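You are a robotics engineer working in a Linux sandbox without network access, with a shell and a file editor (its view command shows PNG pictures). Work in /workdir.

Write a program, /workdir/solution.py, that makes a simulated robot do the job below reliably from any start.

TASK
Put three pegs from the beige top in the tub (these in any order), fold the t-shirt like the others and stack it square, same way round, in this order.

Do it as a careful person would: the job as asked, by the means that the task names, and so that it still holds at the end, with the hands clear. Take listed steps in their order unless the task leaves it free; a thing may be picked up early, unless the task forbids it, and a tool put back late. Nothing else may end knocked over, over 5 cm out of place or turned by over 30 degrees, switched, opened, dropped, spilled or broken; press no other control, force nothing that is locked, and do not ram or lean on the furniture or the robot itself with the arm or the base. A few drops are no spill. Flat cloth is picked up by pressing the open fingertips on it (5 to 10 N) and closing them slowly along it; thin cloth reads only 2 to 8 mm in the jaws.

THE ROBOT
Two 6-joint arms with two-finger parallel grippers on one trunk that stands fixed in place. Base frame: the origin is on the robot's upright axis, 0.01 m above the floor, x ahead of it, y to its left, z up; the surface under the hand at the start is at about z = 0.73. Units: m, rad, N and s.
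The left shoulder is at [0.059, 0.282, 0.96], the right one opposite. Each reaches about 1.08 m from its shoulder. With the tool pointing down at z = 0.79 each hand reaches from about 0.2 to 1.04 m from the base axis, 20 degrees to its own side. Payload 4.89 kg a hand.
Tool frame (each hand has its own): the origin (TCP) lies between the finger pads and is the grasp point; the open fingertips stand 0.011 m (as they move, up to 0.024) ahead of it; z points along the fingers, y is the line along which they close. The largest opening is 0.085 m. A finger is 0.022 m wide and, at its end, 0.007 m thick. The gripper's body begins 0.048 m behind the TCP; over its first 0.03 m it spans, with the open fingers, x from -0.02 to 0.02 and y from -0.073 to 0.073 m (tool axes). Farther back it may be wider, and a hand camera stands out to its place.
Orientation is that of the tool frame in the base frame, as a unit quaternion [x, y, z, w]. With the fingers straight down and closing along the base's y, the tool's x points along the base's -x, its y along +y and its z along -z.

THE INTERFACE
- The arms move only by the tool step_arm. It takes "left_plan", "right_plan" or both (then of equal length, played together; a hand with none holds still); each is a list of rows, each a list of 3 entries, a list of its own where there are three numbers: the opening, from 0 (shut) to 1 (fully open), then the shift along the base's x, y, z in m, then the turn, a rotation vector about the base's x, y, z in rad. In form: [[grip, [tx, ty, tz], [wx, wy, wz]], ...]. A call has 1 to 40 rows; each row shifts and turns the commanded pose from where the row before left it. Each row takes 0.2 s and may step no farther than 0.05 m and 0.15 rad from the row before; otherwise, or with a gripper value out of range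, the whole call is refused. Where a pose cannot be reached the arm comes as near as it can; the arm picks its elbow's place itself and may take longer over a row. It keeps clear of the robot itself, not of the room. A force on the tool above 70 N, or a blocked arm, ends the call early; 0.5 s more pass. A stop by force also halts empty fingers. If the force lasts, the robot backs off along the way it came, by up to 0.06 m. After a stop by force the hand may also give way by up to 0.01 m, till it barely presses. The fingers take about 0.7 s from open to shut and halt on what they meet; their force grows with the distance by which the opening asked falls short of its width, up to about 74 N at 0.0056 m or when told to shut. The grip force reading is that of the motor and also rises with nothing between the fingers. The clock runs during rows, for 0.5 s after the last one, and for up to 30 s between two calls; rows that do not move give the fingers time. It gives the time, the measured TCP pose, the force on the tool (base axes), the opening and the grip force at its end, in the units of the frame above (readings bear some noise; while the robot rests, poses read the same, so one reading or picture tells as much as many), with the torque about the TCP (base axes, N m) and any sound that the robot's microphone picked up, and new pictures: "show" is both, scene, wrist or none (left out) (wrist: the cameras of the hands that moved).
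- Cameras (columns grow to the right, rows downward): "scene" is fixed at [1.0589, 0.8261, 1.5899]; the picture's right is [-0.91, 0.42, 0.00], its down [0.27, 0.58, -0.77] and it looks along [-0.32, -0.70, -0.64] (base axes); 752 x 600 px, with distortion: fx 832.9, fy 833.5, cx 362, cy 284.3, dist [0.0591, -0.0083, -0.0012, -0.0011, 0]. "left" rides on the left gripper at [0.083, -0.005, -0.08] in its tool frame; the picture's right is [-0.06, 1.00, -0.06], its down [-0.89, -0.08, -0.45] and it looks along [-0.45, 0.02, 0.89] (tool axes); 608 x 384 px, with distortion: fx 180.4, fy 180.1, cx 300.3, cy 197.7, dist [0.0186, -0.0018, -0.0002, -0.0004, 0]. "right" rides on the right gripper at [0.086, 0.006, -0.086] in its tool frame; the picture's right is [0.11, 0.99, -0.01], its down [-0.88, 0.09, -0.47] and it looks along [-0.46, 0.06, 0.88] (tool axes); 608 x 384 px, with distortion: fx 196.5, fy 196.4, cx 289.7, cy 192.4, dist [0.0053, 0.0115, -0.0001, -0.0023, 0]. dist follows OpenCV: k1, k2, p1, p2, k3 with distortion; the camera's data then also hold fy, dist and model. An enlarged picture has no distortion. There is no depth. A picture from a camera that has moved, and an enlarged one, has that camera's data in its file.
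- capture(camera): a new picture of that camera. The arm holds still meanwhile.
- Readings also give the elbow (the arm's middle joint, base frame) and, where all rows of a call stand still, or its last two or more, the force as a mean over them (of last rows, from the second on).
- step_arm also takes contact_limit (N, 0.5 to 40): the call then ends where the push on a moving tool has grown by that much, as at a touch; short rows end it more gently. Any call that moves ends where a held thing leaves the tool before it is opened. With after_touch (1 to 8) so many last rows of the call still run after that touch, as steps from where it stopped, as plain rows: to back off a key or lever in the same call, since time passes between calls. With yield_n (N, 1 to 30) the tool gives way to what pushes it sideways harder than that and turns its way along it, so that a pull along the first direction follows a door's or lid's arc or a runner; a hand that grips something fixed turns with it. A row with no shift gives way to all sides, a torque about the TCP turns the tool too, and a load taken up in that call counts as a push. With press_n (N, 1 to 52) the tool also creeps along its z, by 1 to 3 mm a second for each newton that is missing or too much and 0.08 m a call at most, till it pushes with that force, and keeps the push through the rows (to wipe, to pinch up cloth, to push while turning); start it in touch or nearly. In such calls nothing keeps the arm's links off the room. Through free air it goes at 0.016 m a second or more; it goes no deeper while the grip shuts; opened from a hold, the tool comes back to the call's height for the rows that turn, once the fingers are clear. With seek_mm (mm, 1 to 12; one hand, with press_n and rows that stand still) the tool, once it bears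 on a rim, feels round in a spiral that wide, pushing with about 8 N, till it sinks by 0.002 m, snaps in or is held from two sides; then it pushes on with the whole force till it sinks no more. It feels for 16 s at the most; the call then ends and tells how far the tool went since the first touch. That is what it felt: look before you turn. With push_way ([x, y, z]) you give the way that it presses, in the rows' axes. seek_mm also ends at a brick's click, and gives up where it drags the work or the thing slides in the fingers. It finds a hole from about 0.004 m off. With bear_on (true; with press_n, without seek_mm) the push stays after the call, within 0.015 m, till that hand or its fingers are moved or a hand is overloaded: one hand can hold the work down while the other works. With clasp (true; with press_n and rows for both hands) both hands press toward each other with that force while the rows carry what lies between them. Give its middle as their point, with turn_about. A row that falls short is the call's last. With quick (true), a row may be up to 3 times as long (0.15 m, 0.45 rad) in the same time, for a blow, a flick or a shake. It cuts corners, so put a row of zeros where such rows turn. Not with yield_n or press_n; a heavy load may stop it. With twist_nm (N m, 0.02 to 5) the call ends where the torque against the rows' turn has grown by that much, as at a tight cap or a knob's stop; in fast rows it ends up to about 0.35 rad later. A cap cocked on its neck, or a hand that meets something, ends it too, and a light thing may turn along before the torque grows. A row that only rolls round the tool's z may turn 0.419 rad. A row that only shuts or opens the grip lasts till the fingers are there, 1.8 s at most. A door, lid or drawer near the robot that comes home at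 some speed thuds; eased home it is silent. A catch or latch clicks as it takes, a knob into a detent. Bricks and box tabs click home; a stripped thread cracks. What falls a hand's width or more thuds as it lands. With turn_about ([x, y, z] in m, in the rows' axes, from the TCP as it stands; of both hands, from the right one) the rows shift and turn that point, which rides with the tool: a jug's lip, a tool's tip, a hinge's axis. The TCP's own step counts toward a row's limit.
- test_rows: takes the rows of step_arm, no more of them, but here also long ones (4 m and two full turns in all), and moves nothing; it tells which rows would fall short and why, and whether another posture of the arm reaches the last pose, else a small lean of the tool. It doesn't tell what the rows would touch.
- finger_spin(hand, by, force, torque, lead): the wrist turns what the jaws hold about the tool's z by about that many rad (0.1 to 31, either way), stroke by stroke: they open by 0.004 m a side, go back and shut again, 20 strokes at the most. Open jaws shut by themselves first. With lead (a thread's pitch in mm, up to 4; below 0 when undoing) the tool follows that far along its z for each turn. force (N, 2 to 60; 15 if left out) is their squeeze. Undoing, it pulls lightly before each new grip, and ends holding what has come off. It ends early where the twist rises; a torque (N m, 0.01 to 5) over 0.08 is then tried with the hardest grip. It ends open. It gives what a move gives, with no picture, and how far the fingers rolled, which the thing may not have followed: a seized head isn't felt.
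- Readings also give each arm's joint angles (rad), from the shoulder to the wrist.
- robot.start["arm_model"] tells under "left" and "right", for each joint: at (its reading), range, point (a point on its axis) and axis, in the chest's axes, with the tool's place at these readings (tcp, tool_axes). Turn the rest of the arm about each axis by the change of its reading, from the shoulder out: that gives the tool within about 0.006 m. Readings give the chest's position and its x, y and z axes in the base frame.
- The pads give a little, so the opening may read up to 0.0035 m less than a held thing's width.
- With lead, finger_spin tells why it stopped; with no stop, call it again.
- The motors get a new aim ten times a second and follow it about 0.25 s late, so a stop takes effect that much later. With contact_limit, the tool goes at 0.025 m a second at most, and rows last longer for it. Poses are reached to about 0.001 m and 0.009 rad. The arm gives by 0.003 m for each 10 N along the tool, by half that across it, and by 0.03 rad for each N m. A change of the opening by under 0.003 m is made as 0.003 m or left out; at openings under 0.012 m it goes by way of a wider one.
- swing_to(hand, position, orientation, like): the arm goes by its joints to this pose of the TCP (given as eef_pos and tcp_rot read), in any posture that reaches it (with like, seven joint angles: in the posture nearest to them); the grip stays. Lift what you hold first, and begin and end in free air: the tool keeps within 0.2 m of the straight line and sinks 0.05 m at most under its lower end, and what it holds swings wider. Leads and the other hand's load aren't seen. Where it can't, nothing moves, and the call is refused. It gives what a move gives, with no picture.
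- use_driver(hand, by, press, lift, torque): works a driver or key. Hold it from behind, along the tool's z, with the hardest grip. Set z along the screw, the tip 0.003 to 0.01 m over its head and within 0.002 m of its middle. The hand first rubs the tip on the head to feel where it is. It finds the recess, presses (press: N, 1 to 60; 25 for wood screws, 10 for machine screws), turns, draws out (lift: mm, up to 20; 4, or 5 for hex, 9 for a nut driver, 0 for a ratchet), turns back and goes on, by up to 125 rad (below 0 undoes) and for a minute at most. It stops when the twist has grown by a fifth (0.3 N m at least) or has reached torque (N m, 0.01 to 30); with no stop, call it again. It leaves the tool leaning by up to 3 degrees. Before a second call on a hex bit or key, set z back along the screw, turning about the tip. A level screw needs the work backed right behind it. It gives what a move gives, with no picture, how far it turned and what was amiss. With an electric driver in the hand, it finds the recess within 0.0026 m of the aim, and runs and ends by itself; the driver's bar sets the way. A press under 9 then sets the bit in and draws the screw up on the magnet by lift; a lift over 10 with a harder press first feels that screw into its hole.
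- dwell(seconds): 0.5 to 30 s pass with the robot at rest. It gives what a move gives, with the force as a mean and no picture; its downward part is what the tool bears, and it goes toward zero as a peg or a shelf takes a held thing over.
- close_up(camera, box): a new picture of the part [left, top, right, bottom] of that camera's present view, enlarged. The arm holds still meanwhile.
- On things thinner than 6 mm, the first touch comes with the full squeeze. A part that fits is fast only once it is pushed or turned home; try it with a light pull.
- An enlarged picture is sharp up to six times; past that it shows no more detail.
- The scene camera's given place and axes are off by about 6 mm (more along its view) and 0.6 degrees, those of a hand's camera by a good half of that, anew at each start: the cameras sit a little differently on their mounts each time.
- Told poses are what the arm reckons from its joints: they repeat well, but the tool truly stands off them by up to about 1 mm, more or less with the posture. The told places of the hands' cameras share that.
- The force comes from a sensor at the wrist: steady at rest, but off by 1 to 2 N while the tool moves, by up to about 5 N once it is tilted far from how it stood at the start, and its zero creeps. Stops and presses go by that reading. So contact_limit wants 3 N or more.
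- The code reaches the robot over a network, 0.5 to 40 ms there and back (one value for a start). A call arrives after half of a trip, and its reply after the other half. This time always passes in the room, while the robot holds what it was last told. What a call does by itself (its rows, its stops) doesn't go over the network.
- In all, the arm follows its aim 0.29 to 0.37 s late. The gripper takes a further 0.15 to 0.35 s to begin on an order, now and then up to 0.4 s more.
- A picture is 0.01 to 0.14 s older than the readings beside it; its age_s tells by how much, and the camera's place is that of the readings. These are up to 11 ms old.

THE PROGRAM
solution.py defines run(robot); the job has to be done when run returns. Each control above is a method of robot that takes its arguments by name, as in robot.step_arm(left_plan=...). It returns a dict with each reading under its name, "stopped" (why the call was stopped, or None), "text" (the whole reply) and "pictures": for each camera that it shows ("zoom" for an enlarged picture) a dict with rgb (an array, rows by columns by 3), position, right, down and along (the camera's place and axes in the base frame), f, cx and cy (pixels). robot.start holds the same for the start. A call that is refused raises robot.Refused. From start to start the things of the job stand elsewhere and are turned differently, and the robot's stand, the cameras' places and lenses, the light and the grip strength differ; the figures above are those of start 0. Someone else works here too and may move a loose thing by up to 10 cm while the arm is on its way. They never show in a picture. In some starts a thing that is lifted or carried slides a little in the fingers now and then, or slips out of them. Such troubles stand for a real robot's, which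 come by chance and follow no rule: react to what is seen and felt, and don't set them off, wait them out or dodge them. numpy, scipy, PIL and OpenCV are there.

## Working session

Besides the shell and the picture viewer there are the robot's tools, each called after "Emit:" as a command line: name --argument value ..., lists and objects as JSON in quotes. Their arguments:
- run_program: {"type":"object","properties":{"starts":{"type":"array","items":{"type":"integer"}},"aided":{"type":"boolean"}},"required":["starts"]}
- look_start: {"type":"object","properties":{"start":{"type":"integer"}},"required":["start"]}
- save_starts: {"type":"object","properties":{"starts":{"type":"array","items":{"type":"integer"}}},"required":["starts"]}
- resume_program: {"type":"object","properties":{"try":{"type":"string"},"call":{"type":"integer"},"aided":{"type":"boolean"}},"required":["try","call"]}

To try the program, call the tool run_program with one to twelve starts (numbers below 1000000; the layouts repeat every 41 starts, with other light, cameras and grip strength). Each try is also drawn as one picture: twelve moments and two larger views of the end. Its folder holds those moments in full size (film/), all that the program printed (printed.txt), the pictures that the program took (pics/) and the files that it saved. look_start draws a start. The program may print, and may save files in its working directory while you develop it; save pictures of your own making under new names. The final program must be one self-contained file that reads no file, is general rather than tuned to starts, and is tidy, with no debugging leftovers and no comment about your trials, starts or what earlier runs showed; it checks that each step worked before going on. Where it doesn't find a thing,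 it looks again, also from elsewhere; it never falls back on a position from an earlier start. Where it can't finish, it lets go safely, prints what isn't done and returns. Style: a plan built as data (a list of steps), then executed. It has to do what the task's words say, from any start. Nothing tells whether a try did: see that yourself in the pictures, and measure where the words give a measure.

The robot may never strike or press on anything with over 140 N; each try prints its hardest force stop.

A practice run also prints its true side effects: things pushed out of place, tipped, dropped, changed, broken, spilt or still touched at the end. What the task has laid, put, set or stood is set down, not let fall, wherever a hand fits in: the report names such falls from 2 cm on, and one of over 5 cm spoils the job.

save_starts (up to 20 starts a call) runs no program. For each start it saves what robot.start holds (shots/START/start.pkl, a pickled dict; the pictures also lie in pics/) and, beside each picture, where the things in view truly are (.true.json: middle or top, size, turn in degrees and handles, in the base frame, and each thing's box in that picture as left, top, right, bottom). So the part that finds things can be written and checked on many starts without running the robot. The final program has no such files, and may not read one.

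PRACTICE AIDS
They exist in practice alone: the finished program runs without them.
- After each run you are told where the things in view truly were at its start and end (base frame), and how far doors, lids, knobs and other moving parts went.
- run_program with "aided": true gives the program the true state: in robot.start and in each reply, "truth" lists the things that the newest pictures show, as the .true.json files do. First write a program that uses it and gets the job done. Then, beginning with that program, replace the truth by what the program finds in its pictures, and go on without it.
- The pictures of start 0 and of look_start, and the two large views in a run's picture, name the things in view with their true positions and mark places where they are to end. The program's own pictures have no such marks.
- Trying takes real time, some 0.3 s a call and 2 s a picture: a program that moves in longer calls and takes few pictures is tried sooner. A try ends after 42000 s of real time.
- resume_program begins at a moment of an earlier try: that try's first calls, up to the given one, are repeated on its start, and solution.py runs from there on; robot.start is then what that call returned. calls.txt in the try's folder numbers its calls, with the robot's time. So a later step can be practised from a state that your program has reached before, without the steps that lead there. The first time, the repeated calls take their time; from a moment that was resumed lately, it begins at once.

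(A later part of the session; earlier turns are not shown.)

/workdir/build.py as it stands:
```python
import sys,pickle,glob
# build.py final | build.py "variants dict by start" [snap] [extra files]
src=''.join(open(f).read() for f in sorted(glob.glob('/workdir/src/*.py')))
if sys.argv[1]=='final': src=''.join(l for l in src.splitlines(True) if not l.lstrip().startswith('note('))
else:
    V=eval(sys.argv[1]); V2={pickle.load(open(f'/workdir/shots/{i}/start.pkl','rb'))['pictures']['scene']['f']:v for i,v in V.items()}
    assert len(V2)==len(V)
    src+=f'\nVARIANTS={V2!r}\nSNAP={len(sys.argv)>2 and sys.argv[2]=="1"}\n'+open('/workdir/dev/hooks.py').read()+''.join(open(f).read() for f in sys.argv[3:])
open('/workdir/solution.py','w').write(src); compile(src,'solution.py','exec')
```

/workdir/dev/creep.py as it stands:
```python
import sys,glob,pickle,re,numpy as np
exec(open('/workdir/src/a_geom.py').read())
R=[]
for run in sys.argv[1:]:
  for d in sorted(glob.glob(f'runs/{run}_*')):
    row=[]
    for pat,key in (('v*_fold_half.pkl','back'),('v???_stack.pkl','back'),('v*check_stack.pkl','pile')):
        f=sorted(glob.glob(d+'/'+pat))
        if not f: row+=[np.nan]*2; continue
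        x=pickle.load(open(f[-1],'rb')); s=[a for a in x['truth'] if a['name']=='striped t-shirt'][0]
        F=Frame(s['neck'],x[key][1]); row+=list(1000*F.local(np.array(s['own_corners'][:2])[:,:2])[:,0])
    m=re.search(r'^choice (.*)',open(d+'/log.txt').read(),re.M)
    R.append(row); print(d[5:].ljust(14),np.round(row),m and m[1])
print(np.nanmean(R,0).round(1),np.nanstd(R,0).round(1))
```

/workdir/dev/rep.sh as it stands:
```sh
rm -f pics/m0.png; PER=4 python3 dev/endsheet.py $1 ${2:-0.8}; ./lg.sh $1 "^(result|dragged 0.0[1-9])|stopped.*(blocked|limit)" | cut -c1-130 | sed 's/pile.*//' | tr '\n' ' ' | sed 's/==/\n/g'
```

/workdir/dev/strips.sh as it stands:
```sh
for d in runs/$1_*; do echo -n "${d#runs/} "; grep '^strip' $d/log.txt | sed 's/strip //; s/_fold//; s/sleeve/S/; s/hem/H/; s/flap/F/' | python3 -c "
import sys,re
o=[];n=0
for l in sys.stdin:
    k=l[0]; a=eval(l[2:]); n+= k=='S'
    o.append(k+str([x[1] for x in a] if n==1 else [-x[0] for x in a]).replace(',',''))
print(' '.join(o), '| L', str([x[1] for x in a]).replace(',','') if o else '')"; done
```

Emit:
run_program --starts '[209,218,215,106,150,152,166,219,220,221,222,223]' --aided true

```text
start 209: the program ran to its end; ended at 319 s after 170 calls; force stops 0; side effects: none; picture: runs/114_start209/film.png
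truly, at the start (base frame, m): peg middle [0.778, -0.106, 0.741], turned -124.0 degrees; shirt tub top [0.91, -0.012, 0.74], turned -104.0 degrees; peg middle [0.726, -0.025, 0.741], turned -90.0 degrees; peg middle [0.803, 0.015, 0.741], turned -74.0 degrees; striped t-shirt middle [0.829, -0.284, 0.741], its own corners (two of the hem, then the upper outer ends) [[0.661, -0.148, 0.738], [0.645, -0.417, 0.741], [0.941, -0.431, 0.737], [0.937, -0.096, 0.739]], the middle of its top edge [0.927, -0.251, 0.747], 90% lying open; tub middle [0.91, -0.012, 0.753], turned -104.0 degrees; folded blue t-shirt middle [0.683, -0.616, 0.765]; folded green t-shirt middle [0.691, -0.618, 0.745]
truly, at the end (base frame, m): peg middle [0.935, -0.018, 0.745], turned -99.0 degrees; shirt tub top [0.91, -0.012, 0.74], turned -104.0 degrees; peg middle [0.913, -0.012, 0.745], turned -104.0 degrees; peg middle [0.891, -0.006, 0.745], turned -103.0 degrees; striped t-shirt middle [0.675, -0.613, 0.791], its own corners (two of the hem, then the upper outer ends) [[0.727, -0.555, 0.783], [0.762, -0.619, 0.787], [0.691, -0.571, 0.785], [0.718, -0.637, 0.8]], the middle of its top edge [0.748, -0.567, 0.78], 27% lying open; folded blue t-shirt middle [0.683, -0.616, 0.764]; folded green t-shirt middle [0.691, -0.618, 0.745]
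The shirt is stacked, its edges within 10 mm of the pile's.

start 218: the program ran to its end; ended at 341 s after 176 calls; force stops 0; side effects: none; picture: runs/114_start218/film.png
truly, at the start (base frame, m): peg middle [0.743, 0.136, 0.742], turned -85.0 degrees; shirt tub top [0.875, 0.042, 0.741], turned -90.0 degrees; peg middle [0.761, -0.017, 0.742], turned -129.0 degrees; peg middle [0.786, 0.084, 0.742], turned -75.0 degrees; striped t-shirt middle [0.818, -0.247, 0.741], its own corners (two of the hem, then the upper outer ends) [[0.645, -0.099, 0.739], [0.632, -0.368, 0.741], [0.899, -0.454, 0.74], [0.893, -0.163, 0.758]], the middle of its top edge [0.978, -0.248, 0.739], 98% lying open
truly, at the end (base frame, m): peg middle [0.901, 0.04, 0.746], turned -90.0 degrees; shirt tub top [0.875, 0.042, 0.741], turned -90.0 degrees; peg middle [0.881, 0.04, 0.746], turned -91.0 degrees; peg middle [0.856, 0.041, 0.746], turned -90.0 degrees; striped t-shirt middle [0.697, -0.492, 0.793], its own corners (two of the hem, then the upper outer ends) [[0.804, -0.427, 0.779], [0.76, -0.516, 0.792], [0.724, -0.488, 0.781], [0.696, -0.536, 0.796]], the middle of its top edge [0.784, -0.502, 0.79], 28% lying open; folded blue t-shirt middle [0.706, -0.494, 0.766]; folded green t-shirt middle [0.712, -0.501, 0.747]
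The shirt is stacked, its edges within 14 mm of the pile's.

start 215: the program ran to its end; ended at 377 s after 186 calls; force stops 0; side effects: none; picture: runs/114_start215/film.png
truly, at the start (base frame, m): peg middle [0.801, 0.039, 0.75], turned -108.0 degrees; shirt tub top [0.868, 0.174, 0.75], turned -89.0 degrees; peg middle [0.767, 0.197, 0.75], turned -81.0 degrees; peg middle [0.742, 0.03, 0.75], turned -131.0 degrees; striped t-shirt middle [0.865, -0.137, 0.748], its own corners (two of the hem, then the upper outer ends) [[0.668, -0.029, 0.748], [0.709, -0.295, 0.748], [0.966, -0.33, 0.752], [0.927, 0.082, 0.748]], the middle of its top edge [1.022, -0.118, 0.747], 100% lying open; folded blue t-shirt middle [0.769, -0.393, 0.775]; folded green t-shirt middle [0.774, -0.4, 0.755]; tub middle [0.868, 0.174, 0.762], turned -89.0 degrees
truly, at the end (base frame, m): peg middle [0.893, 0.174, 0.754], turned -90.0 degrees; shirt tub top [0.869, 0.174, 0.75], turned -89.0 degrees; peg middle [0.873, 0.174, 0.754], turned -90.0 degrees; peg middle [0.848, 0.173, 0.754], turned -90.0 degrees; striped t-shirt middle [0.763, -0.391, 0.801], its own corners (two of the hem, then the upper outer ends) [[0.838, -0.38, 0.801], [0.846, -0.452, 0.796], [0.793, -0.395, 0.797], [0.748, -0.409, 0.807]], the middle of its top edge [0.841, -0.408, 0.799], 24% lying open; folded blue t-shirt middle [0.768, -0.393, 0.774]; folded green t-shirt middle [0.774, -0.4, 0.755]
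The shirt is stacked, its edges within 2 mm of the pile's.

start 106: the program ran to its end; ended at 361 s after 187 calls; force stops 0; side effects: none; picture: runs/114_start106/film.png
truly, at the start (base frame, m): peg middle [0.757, 0.19, 0.744], turned -67.0 degrees; shirt tub top [0.844, 0.218, 0.742], turned -89.0 degrees; peg middle [0.735, 0.288, 0.744], turned -66.0 degrees; peg middle [0.767, 0.096, 0.744], turned -64.0 degrees; striped t-shirt middle [0.861, -0.074, 0.741], its own corners (two of the hem, then the upper outer ends) [[0.66, 0.03, 0.74], [0.702, -0.235, 0.743], [0.98, -0.267, 0.742], [0.915, 0.146, 0.742]], the middle of its top edge [1.02, -0.049, 0.74], 100% lying open; tub middle [0.844, 0.218, 0.754], turned -89.0 degrees
truly, at the end (base frame, m): peg middle [0.87, 0.218, 0.748], turned -90.0 degrees; shirt tub top [0.844, 0.218, 0.742], turned -89.0 degrees; peg middle [0.85, 0.217, 0.748], turned -91.0 degrees; peg middle [0.825, 0.215, 0.748], turned -90.0 degrees; striped t-shirt middle [0.834, -0.43, 0.792], its own corners (two of the hem, then the upper outer ends) [[0.812, -0.329, 0.786], [0.868, -0.368, 0.786], [0.847, -0.423, 0.782], [0.858, -0.444, 0.801]], the middle of its top edge [0.864, -0.352, 0.789], 24% lying open
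The shirt is stacked, its edges within 5 mm of the pile's.

start 150: the program ran to its end; ended at 384 s after 190 calls; force stops 0; side effects: none; picture: runs/114_start150/film.png
truly, at the start (base frame, m): peg middle [0.758, 0.255, 0.743], turned -106.0 degrees; shirt tub top [0.869, 0.221, 0.743], turned -80.0 degrees; peg middle [0.773, 0.149, 0.743], turned -85.0 degrees; peg middle [0.682, 0.186, 0.743], turned -62.0 degrees; striped t-shirt middle [0.866, -0.079, 0.741], its own corners (two of the hem, then the upper outer ends) [[0.665, 0.026, 0.741], [0.707, -0.24, 0.743], [0.985, -0.272, 0.742], [0.92, 0.141, 0.742]], the middle of its top edge [1.025, -0.054, 0.74], 100% lying open; tub middle [0.869, 0.221, 0.755], turned -80.0 degrees
truly, at the end (base frame, m): peg middle [0.895, 0.221, 0.747], turned -80.0 degrees; shirt tub top [0.869, 0.221, 0.743], turned -80.0 degrees; peg middle [0.875, 0.215, 0.747], turned -79.0 degrees; peg middle [0.851, 0.207, 0.747], turned -80.0 degrees; striped t-shirt middle [0.921, -0.392, 0.792], its own corners (two of the hem, then the upper outer ends) [[0.987, -0.42, 0.803], [0.984, -0.448, 0.789], [0.927, -0.402, 0.788], [0.896, -0.426, 0.796]], the middle of its top edge [0.984, -0.434, 0.796], 25% lying open
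The shirt is stacked, its edges within 6 mm of the pile's.

start 152: the program ran to its end; ended at 426 s after 202 calls; force stops 0; side effects: none; picture: runs/114_start152/film.png
truly, at the start (base frame, m): peg middle [0.669, 0.288, 0.751], turned -49.0 degrees; shirt tub top [0.835, 0.269, 0.749], turned -77.0 degrees; peg middle [0.701, 0.318, 0.751], turned -67.0 degrees; peg middle [0.744, 0.233, 0.751], turned -101.0 degrees; striped t-shirt middle [0.854, -0.032, 0.748], its own corners (two of the hem, then the upper outer ends) [[0.766, 0.03, 0.762], [0.697, -0.194, 0.75], [0.978, -0.22, 0.748], [0.894, 0.189, 0.747]], the middle of its top edge [1.009, 0.0, 0.747], 100% lying open; tub middle [0.835, 0.269, 0.762], turned -77.0 degrees; folded blue t-shirt middle [0.798, -0.372, 0.774]; folded green t-shirt middle [0.806, -0.371, 0.755]
truly, at the end (base frame, m): peg middle [0.86, 0.276, 0.755], turned -78.0 degrees; shirt tub top [0.835, 0.269, 0.749], turned -77.0 degrees; peg middle [0.839, 0.27, 0.755], turned -76.0 degrees; peg middle [0.815, 0.263, 0.755], turned -78.0 degrees; striped t-shirt middle [0.79, -0.382, 0.801], its own corners (two of the hem, then the upper outer ends) [[0.824, -0.314, 0.801], [0.856, -0.329, 0.795], [0.817, -0.413, 0.794], [0.786, -0.377, 0.797]], the middle of its top edge [0.841, -0.321, 0.815], 23% lying open; folded blue t-shirt middle [0.798, -0.373, 0.774]
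The shirt is stacked, its edges within 6 mm of the pile's.

start 166: the program ran to its end; ended at 414 s after 207 calls; force stops 0; side effects: none; picture: runs/114_start166/film.png
truly, at the start (base frame, m): peg middle [0.736, 0.294, 0.745], turned -74.0 degrees; shirt tub top [0.849, 0.237, 0.744], turned -73.0 degrees; peg middle [0.755, 0.113, 0.745], turned -112.0 degrees; peg middle [0.692, 0.266, 0.745], turned -59.0 degrees; striped t-shirt middle [0.856, -0.065, 0.742], its own corners (two of the hem, then the upper outer ends) [[0.652, 0.033, 0.742], [0.703, -0.231, 0.745], [0.982, -0.253, 0.743], [0.902, 0.157, 0.743]], the middle of its top edge [1.014, -0.034, 0.742], 100% lying open; folded blue t-shirt middle [0.807, -0.353, 0.769]; tub middle [0.849, 0.237, 0.756], turned -73.0 degrees; folded green t-shirt middle [0.813, -0.359, 0.75]
truly, at the end (base frame, m): peg middle [0.875, 0.242, 0.749], turned -73.0 degrees; shirt tub top [0.849, 0.237, 0.744], turned -73.0 degrees; peg middle [0.854, 0.236, 0.749], turned -73.0 degrees; peg middle [0.831, 0.228, 0.749], turned -73.0 degrees; striped t-shirt middle [0.791, -0.353, 0.795], its own corners (two of the hem, then the upper outer ends) [[0.865, -0.329, 0.789], [0.872, -0.377, 0.793], [0.778, -0.397, 0.79], [0.782, -0.349, 0.787]], the middle of its top edge [0.872, -0.36, 0.801], 25% lying open; folded blue t-shirt middle [0.807, -0.353, 0.768]
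The shirt is stacked, its edges within 7 mm of the pile's.

start 219: the program ran to its end; ended at 361 s after 179 calls; force stops 0; side effects: none; picture: runs/114_start219/film.png
truly, at the start (base frame, m): peg middle [0.746, 0.271, 0.744], turned -87.0 degrees; shirt tub top [0.857, 0.244, 0.743], turned -67.0 degrees; peg middle [0.664, 0.209, 0.744], turned -84.0 degrees; peg middle [0.75, 0.185, 0.744], turned -122.0 degrees; striped t-shirt middle [0.865, -0.064, 0.742], its own corners (two of the hem, then the upper outer ends) [[0.666, 0.044, 0.741], [0.709, -0.221, 0.742], [0.99, -0.248, 0.741], [0.891, 0.014, 0.763]], the middle of its top edge [1.022, -0.029, 0.74], 97% lying open; tub middle [0.857, 0.244, 0.754], turned -67.0 degrees
truly, at the end (base frame, m): peg middle [0.884, 0.249, 0.747], turned -67.0 degrees; shirt tub top [0.857, 0.244, 0.743], turned -67.0 degrees; peg middle [0.864, 0.24, 0.747], turned -68.0 degrees; peg middle [0.84, 0.231, 0.747], turned -68.0 degrees; striped t-shirt middle [0.881, -0.406, 0.793], its own corners (two of the hem, then the upper outer ends) [[0.944, -0.356, 0.793], [0.953, -0.402, 0.796], [0.9, -0.358, 0.79], [0.909, -0.438, 0.795]], the middle of its top edge [0.962, -0.373, 0.789], 27% lying open
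The shirt is stacked, its edges within 10 mm of the pile's.

start 220: the program ran to its end; ended at 339 s after 174 calls; force stops 0; side effects: none; picture: runs/114_start220/film.png
truly, at the start (base frame, m): peg middle [0.676, 0.074, 0.74], turned -80.0 degrees; shirt tub top [0.874, 0.161, 0.74], turned -72.0 degrees; peg middle [0.761, 0.203, 0.74], turned -92.0 degrees; peg middle [0.735, 0.033, 0.74], turned -111.0 degrees; striped t-shirt middle [0.846, -0.144, 0.739], its own corners (two of the hem, then the upper outer ends) [[0.659, -0.019, 0.737], [0.682, -0.287, 0.74], [0.959, -0.336, 0.738], [0.83, -0.074, 0.749]], the middle of its top edge [1.009, -0.121, 0.737], 95% lying open; tub middle [0.874, 0.161, 0.75], turned -72.0 degrees
truly, at the end (base frame, m): peg middle [0.897, 0.167, 0.744], turned -72.0 degrees; shirt tub top [0.874, 0.161, 0.74], turned -72.0 degrees; peg middle [0.876, 0.159, 0.744], turned -71.0 degrees; peg middle [0.853, 0.154, 0.744], turned -72.0 degrees; striped t-shirt middle [0.858, -0.503, 0.789], its own corners (two of the hem, then the upper outer ends) [[0.855, -0.42, 0.784], [0.909, -0.441, 0.786], [0.851, -0.491, 0.786], [0.897, -0.515, 0.79]], the middle of its top edge [0.902, -0.423, 0.787], 26% lying open
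The shirt is stacked, its edges within 6 mm of the pile's.

start 221: the program ran to its end; ended at 308 s after 162 calls; force stops 0; side effects: none; picture: runs/114_start221/film.png
truly, at the start (base frame, m): peg middle [0.752, 0.281, 0.753], turned -72.0 degrees; shirt tub top [0.862, 0.243, 0.752], turned -76.0 degrees; peg middle [0.721, 0.102, 0.753], turned -88.0 degrees; peg middle [0.705, 0.239, 0.753], turned -77.0 degrees; striped t-shirt middle [0.866, -0.06, 0.751], its own corners (two of the hem, then the upper outer ends) [[0.664, 0.039, 0.749], [0.712, -0.226, 0.751], [0.937, -0.198, 0.781], [0.917, 0.16, 0.75]], the middle of its top edge [1.025, -0.034, 0.749], 100% lying open; folded blue t-shirt middle [0.84, -0.391, 0.777]; folded green t-shirt middle [0.848, -0.387, 0.757]
truly, at the end (base frame, m): peg middle [0.891, 0.248, 0.757], turned -76.0 degrees; shirt tub top [0.869, 0.244, 0.752], turned -76.0 degrees; peg middle [0.869, 0.243, 0.757], turned -76.0 degrees; peg middle [0.849, 0.238, 0.757], turned -76.0 degrees; striped t-shirt middle [0.835, -0.396, 0.803], its own corners (two of the hem, then the upper outer ends) [[0.844, -0.328, 0.796], [0.908, -0.349, 0.795], [0.821, -0.351, 0.799], [0.884, -0.393, 0.806]], the middle of its top edge [0.882, -0.317, 0.79], 27% lying open
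The shirt is stacked, its edges within 13 mm of the pile's.

start 222: the program ran to its end; ended at 336 s after 163 calls; force stops 0; side effects: none; picture: runs/114_start222/film.png
truly, at the start (base frame, m): peg middle [0.692, 0.047, 0.749], turned -64.0 degrees; shirt tub top [0.888, 0.16, 0.748], turned -97.0 degrees; peg middle [0.762, 0.156, 0.749], turned -92.0 degrees; peg middle [0.796, 0.067, 0.749], turned -92.0 degrees; striped t-shirt middle [0.875, -0.131, 0.747], its own corners (two of the hem, then the upper outer ends) [[0.682, -0.019, 0.746], [0.71, -0.287, 0.748], [0.926, -0.224, 0.769], [0.944, 0.081, 0.747]], the middle of its top edge [1.035, -0.121, 0.745], 100% lying open; tub middle [0.888, 0.16, 0.76], turned -97.0 degrees
truly, at the end (base frame, m): peg middle [0.912, 0.156, 0.753], turned -97.0 degrees; shirt tub top [0.888, 0.16, 0.748], turned -97.0 degrees; peg middle [0.892, 0.157, 0.753], turned -99.0 degrees; peg middle [0.868, 0.16, 0.753], turned -98.0 degrees; striped t-shirt middle [0.895, -0.446, 0.801], its own corners (two of the hem, then the upper outer ends) [[0.963, -0.494, 0.809], [0.942, -0.525, 0.797], [0.927, -0.442, 0.802], [0.875, -0.479, 0.806]], the middle of its top edge [0.956, -0.503, 0.808], 27% lying open
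The shirt is stacked, its edges within 6 mm of the pile's.

start 223: the program ran to its end; ended at 360 s after 181 calls; force stops 0; side effects: none; picture: runs/114_start223/film.png
truly, at the start (base frame, m): peg middle [0.774, -0.02, 0.745], turned -108.0 degrees; shirt tub top [0.886, 0.055, 0.745], turned -101.0 degrees; peg middle [0.786, 0.127, 0.745], turned -103.0 degrees; peg middle [0.72, -0.012, 0.745], turned -88.0 degrees; striped t-shirt middle [0.826, -0.226, 0.744], its own corners (two of the hem, then the upper outer ends) [[0.651, -0.094, 0.742], [0.646, -0.362, 0.743], [0.818, -0.316, 0.759], [0.923, -0.025, 0.743]], the middle of its top edge [0.988, -0.237, 0.743], 95% lying open; folded blue t-shirt middle [0.843, -0.581, 0.769]; folded green t-shirt middle [0.839, -0.588, 0.75]
truly, at the end (base frame, m): peg middle [0.912, 0.048, 0.749], turned -102.0 degrees; shirt tub top [0.886, 0.055, 0.745], turned -101.0 degrees; peg middle [0.89, 0.05, 0.749], turned -101.0 degrees; peg middle [0.865, 0.054, 0.749], turned -101.0 degrees; striped t-shirt middle [0.849, -0.578, 0.794], its own corners (two of the hem, then the upper outer ends) [[0.868, -0.644, 0.785], [0.848, -0.678, 0.792], [0.814, -0.598, 0.788], [0.88, -0.55, 0.791]], the middle of its top edge [0.874, -0.652, 0.806], 25% lying open
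The shirt is stacked, its edges within 16 mm of the pile's.
```

```bash
cd /workdir; rm -f pics/m0.png; bash dev/rep.sh 114 1.0; bash dev/strips.sh 114; python3 dev/creep.py 114
```

```text
 106 The shirt is stacked, its edges within 5 mm of the  result [0.163 0.136] [-1. -4.  1. -5.] -0.03  
 150 The shirt is stacked, its edges within 6 mm of the  result [0.171 0.138] [ 6. -4. -4. -1.] 0.01  
 152 The shirt is stacked, its edges within 6 mm of the  result [0.165 0.137] [ 3. -6. -5. -3.] -0.02  
 166 The shirt is stacked, its edges within 7 mm of the  dragged 0.0264 result [0.167 0.15 ] [ 7. -7.  4.  3.] 0.09  
 209 The shirt is stacked, its edges within 10 mm of the  result [0.181 0.155] [ 7.  6. -0. 10.] -0.01  
 215 The shirt is stacked, its edges within 2 mm of the  result [0.173 0.142] [-1. -0. -2. -2.] -0.03  
 218 The shirt is stacked, its edges within 14 mm of the  result [0.19  0.156] [14.  5.  7.  6.] 0.03  
 219 The shirt is stacked, its edges within 10 mm of the  result [0.184 0.149] [ 7. 10. -1.  5.] 0.04  
 220 The shirt is stacked, its edges within 6 mm of the  result [0.183 0.147] [ 6.  2. -2.  5.] -0.07  
 221 The shirt is stacked, its edges within 13 mm of the  result [0.188 0.147] [ 6. 13.  3.  3.] -0.06  
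 222 The shirt is stacked, its edges within 6 mm of the  result [0.172 0.156] [-0.  3.  5.  6.] -0.02  
 223 The shirt is stacked, its edges within 16 mm of the  result [0.174 0.142] [-6. 16. -5.  8.] 0.1  114_start106 S[72 78 77 113 130] H[72 81 84 83 65] S[67 70 70 93 110] H[66 69 70 71 74] | L [67 77 81 84 67]
114_start150 S[78 82 82 108 131] H[77 82 84 82 70] S[67 71 69 90 103] H[69 72 71 74 71] | L [72 77 80 80 70]
114_start152 S[75 78 72 108 130] H[76 79 76 77 74] S[73 75 72 100 121] H[73 75 76 77 69] | L [72 77 77 77 72]
114_start166 S[80 89 85 121 136] H[79 89 87 80 81] S[67 72 71 92 115] H[66 72 72 76 64] | L [81 92 91 87 83]
114_start209 S[79 79 78 80 77] S[78 79 79 80 82] | L [76 76 75 78 75]
114_start215 S[76 81 80 107 130] H[77 81 83 78 68] S[71 74 64 103 128] H[71 74 74 77 78] | L [73 79 82 79 69]
114_start218 S[76 79 78 84 84] S[78 81 76 97 122] H[78 80 79 77 71] | L [76 78 78 82 82]
114_start219 S[80 80 78 86 89] F[77 75 71 72 59] S[74 77 76 103 102] H[75 77 77 77 74] | L [77 76 72 73 70]
114_start220 S[79 82 81 99 128] H[79 82 84 84 70] S[77 78 74 93 126] H[78 78 76 78 73] | L [73 78 81 81 70]
114_start221 S[81 80 77 77 73] S[70 71 68 70 69] | L [82 81 79 78 75]
114_start222 S[79 82 84 84 81] S[86 84 77 74 68] | L [74 79 82 82 79]
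114_start223 S[76 76 75 93 127] H[76 77 77 73 65] S[72 77 75 83 86] | L [71 74 75 73 65]
114_start106   [-23. -16. -26. -13.   3. -14.] ((0.0), 0.12, 1.5) 0.0382
114_start150   [ -8.  -0. -10.   2.  -6.   8.] ((0.0), 0.12, 0.44) 0.0420
114_start152   [-16. -17. -16. -15.  -5.   3.] ((-0.15), 0.12, 0.8) 0.0394
114_start166   [-19. -14. -22. -14.  -9.   1.] ((0.0), 0.12, 0.44) 0.0405
114_start209   [-23. -29. -24. -26. -13. -12.] ((-0.3), 0.12, 0.8) 0.0401
114_start215   [-21. -21. -21. -18.  -8.  13.] ((0.0), 0.12, 0.44) 0.0353
114_start218   [ -5. -31.  -6. -31.   9. -22.] ((-0.15), 0.12, 0.44) 0.0368
114_start219   [-21. -29. -21. -30. -11. -18.] ((0.0), 0.12, 0.44) 0.0405
114_start220   [-23. -14. -26. -13. -16. -14.] ((0.0), 0.12, 1.5) 0.0372
114_start221   [-34. -31. -32. -29. -26. -18.] ((0.0), 0.12, 1.3) 0.0400
114_start222   [-16. -14. -14. -17.  -1.   5.] ((0.0), 0.27, 0.44) 0.0365
114_start223   [-29.  -7. -30.  -2.  -9.  22.] ((0.0), 0.12, 0.44) 0.0405
[-19.8 -18.6 -20.6 -17.1  -7.7  -3.8] [ 7.5  9.4  7.5 10.2  8.5 13.6]
```

View /workdir/pics/m0.png

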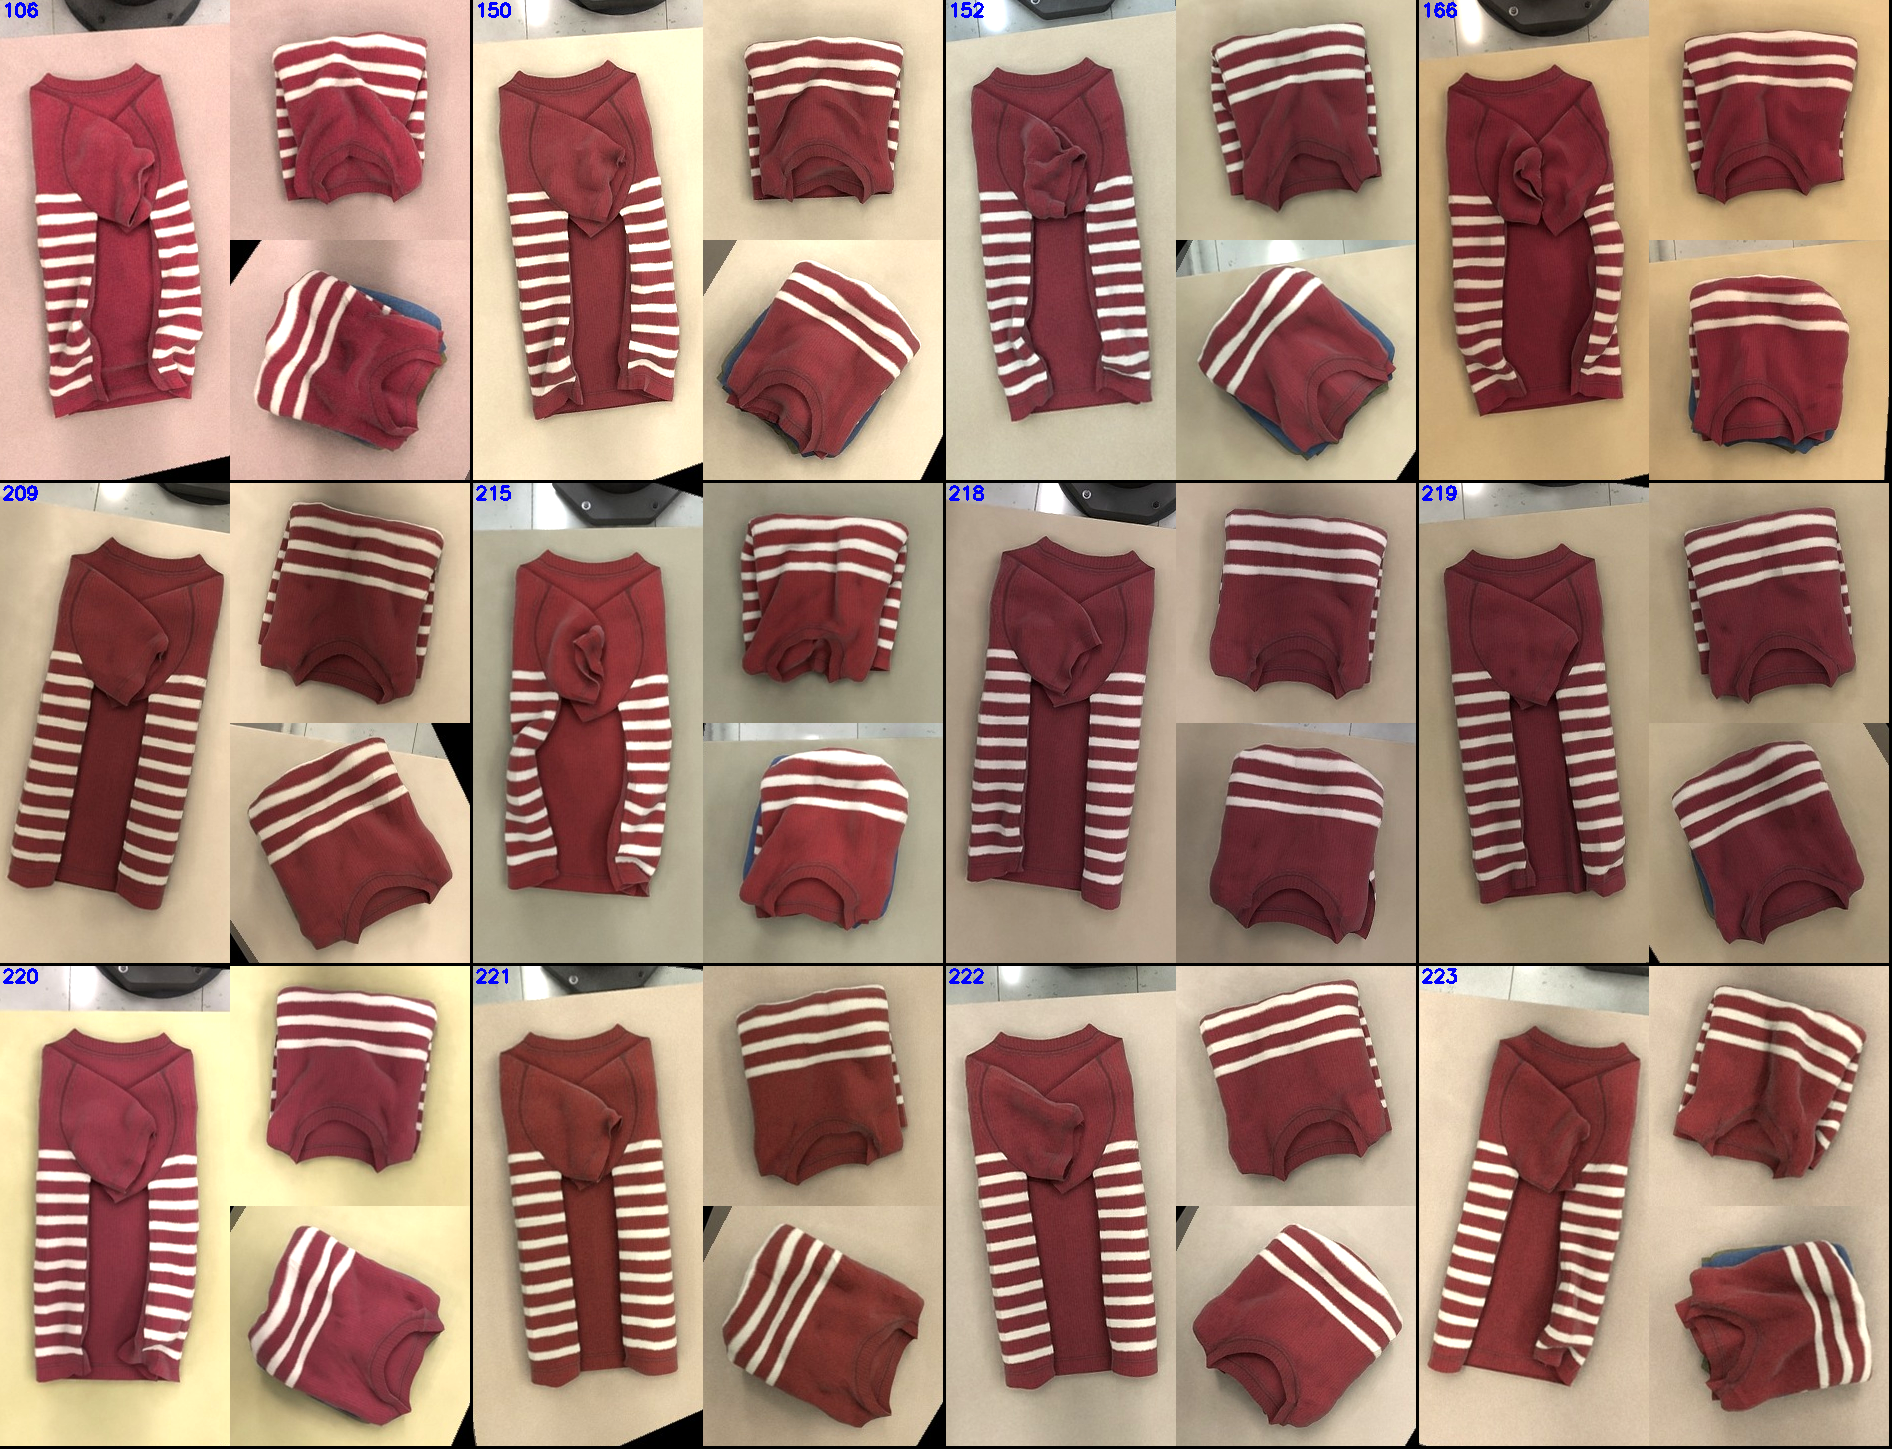

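```bash
cd /workdir && cp -r src old/src_114 && L="'fold_sides/turn_in/let_go'"; AT="{152:($L,5)}" python3 rs.py '106' fold_sides "{'all':{}}" 0
```

```text
106_start152 164; 
```

Emit:
resume_program --try "106_start152" --call 164

```text
start 152: the program ran to its end; ended at 448 s after 49 calls; force stops 0; side effects: none; picture: runs/115_start152/film.png
truly, at the start (base frame, m): peg middle [0.669, 0.288, 0.751], turned -49.0 degrees; shirt tub top [0.835, 0.269, 0.749], turned -77.0 degrees; peg middle [0.701, 0.318, 0.751], turned -67.0 degrees; peg middle [0.744, 0.233, 0.751], turned -101.0 degrees; striped t-shirt middle [0.854, -0.032, 0.748], its own corners (two of the hem, then the upper outer ends) [[0.766, 0.03, 0.762], [0.697, -0.194, 0.75], [0.978, -0.22, 0.748], [0.894, 0.189, 0.747]], the middle of its top edge [1.009, 0.0, 0.747], 100% lying open; tub middle [0.835, 0.269, 0.762], turned -77.0 degrees; folded blue t-shirt middle [0.798, -0.372, 0.774]; folded green t-shirt middle [0.806, -0.371, 0.755]
truly, at the end (base frame, m): peg middle [0.86, 0.274, 0.755], turned -77.0 degrees; shirt tub top [0.835, 0.269, 0.749], turned -77.0 degrees; peg middle [0.837, 0.268, 0.755], turned -77.0 degrees; peg middle [0.815, 0.262, 0.755], turned -77.0 degrees; striped t-shirt middle [0.793, -0.38, 0.8], its own corners (two of the hem, then the upper outer ends) [[0.829, -0.318, 0.799], [0.874, -0.331, 0.788], [0.797, -0.399, 0.788], [0.781, -0.38, 0.795]], the middle of its top edge [0.848, -0.325, 0.803], 25% lying open; folded blue t-shirt middle [0.798, -0.373, 0.774]
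The shirt is stacked, its edges within 2 mm of the pile's.
```

```bash
cd /workdir && grep '^strip\|^result\|^packet' runs/115_*/log.txt | cut -c1-140; python3 build.py final && awk 'length>110' solution.py | wc -l; grep -n "note(\|truth\|open(\|import " solution.py; wc -l solution.py; python3 -m pyflakes solution.py 2>&1 | head
```

```text
strip flap_fold [[-72, 74], [-76, 80], [-72, 76], [-80, 76], [-73, 71]]
packet ((0.1647), (0.1515)) [0.0957 0.0196] 0.0218
packet ((0.1555), (0.1513)) [-0.0346    0.0142] 0.0401
result [0.168 0.146] [-0. -1. -2.  1.] -0.02 pile [0.169 0.152]
0
11:from collections import namedtuple
12:from itertools import combinations, product
14:import cv2
15:import numpy as np
16:from scipy import ndimage, optimize
17:from scipy.spatial.transform import Rotation
1394 solution.py
python3.13: No module named pyflakes
```

```bash
cd /workdir && python3 build.py final && cp solution.py old/final_116.py && python3 - <<'E'
import ast,re,builtins
s=open('solution.py').read(); t=ast.parse(s)
defs={n.name for n in ast.walk(t) if isinstance(n,(ast.FunctionDef,ast.ClassDef))}
stores={n.id for n in ast.walk(t) if isinstance(n,ast.Name) and isinstance(n.ctx,ast.Store)}
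args={n.arg for n in ast.walk(t) if isinstance(n,ast.arg)}
imps={(a.asname or a.name) for n in ast.walk(t) if isinstance(n,(ast.Import,ast.ImportFrom)) for a in n.names}
loads={n.id for n in ast.walk(t) if isinstance(n,ast.Name) and isinstance(n.ctx,ast.Load)}
print('unused',[d for d in defs|stores|imps if len(re.findall(r'\b'+d+r'\b',s))<2])
print('undefined',loads-defs-stores-args-imps-set(dir(builtins)))
E
md5sum solution.py
```

```text
unused ['run']
undefined {'trouble'}
74cd29b3ffb2aa369d06b44f44cbfd7c  solution.py
```

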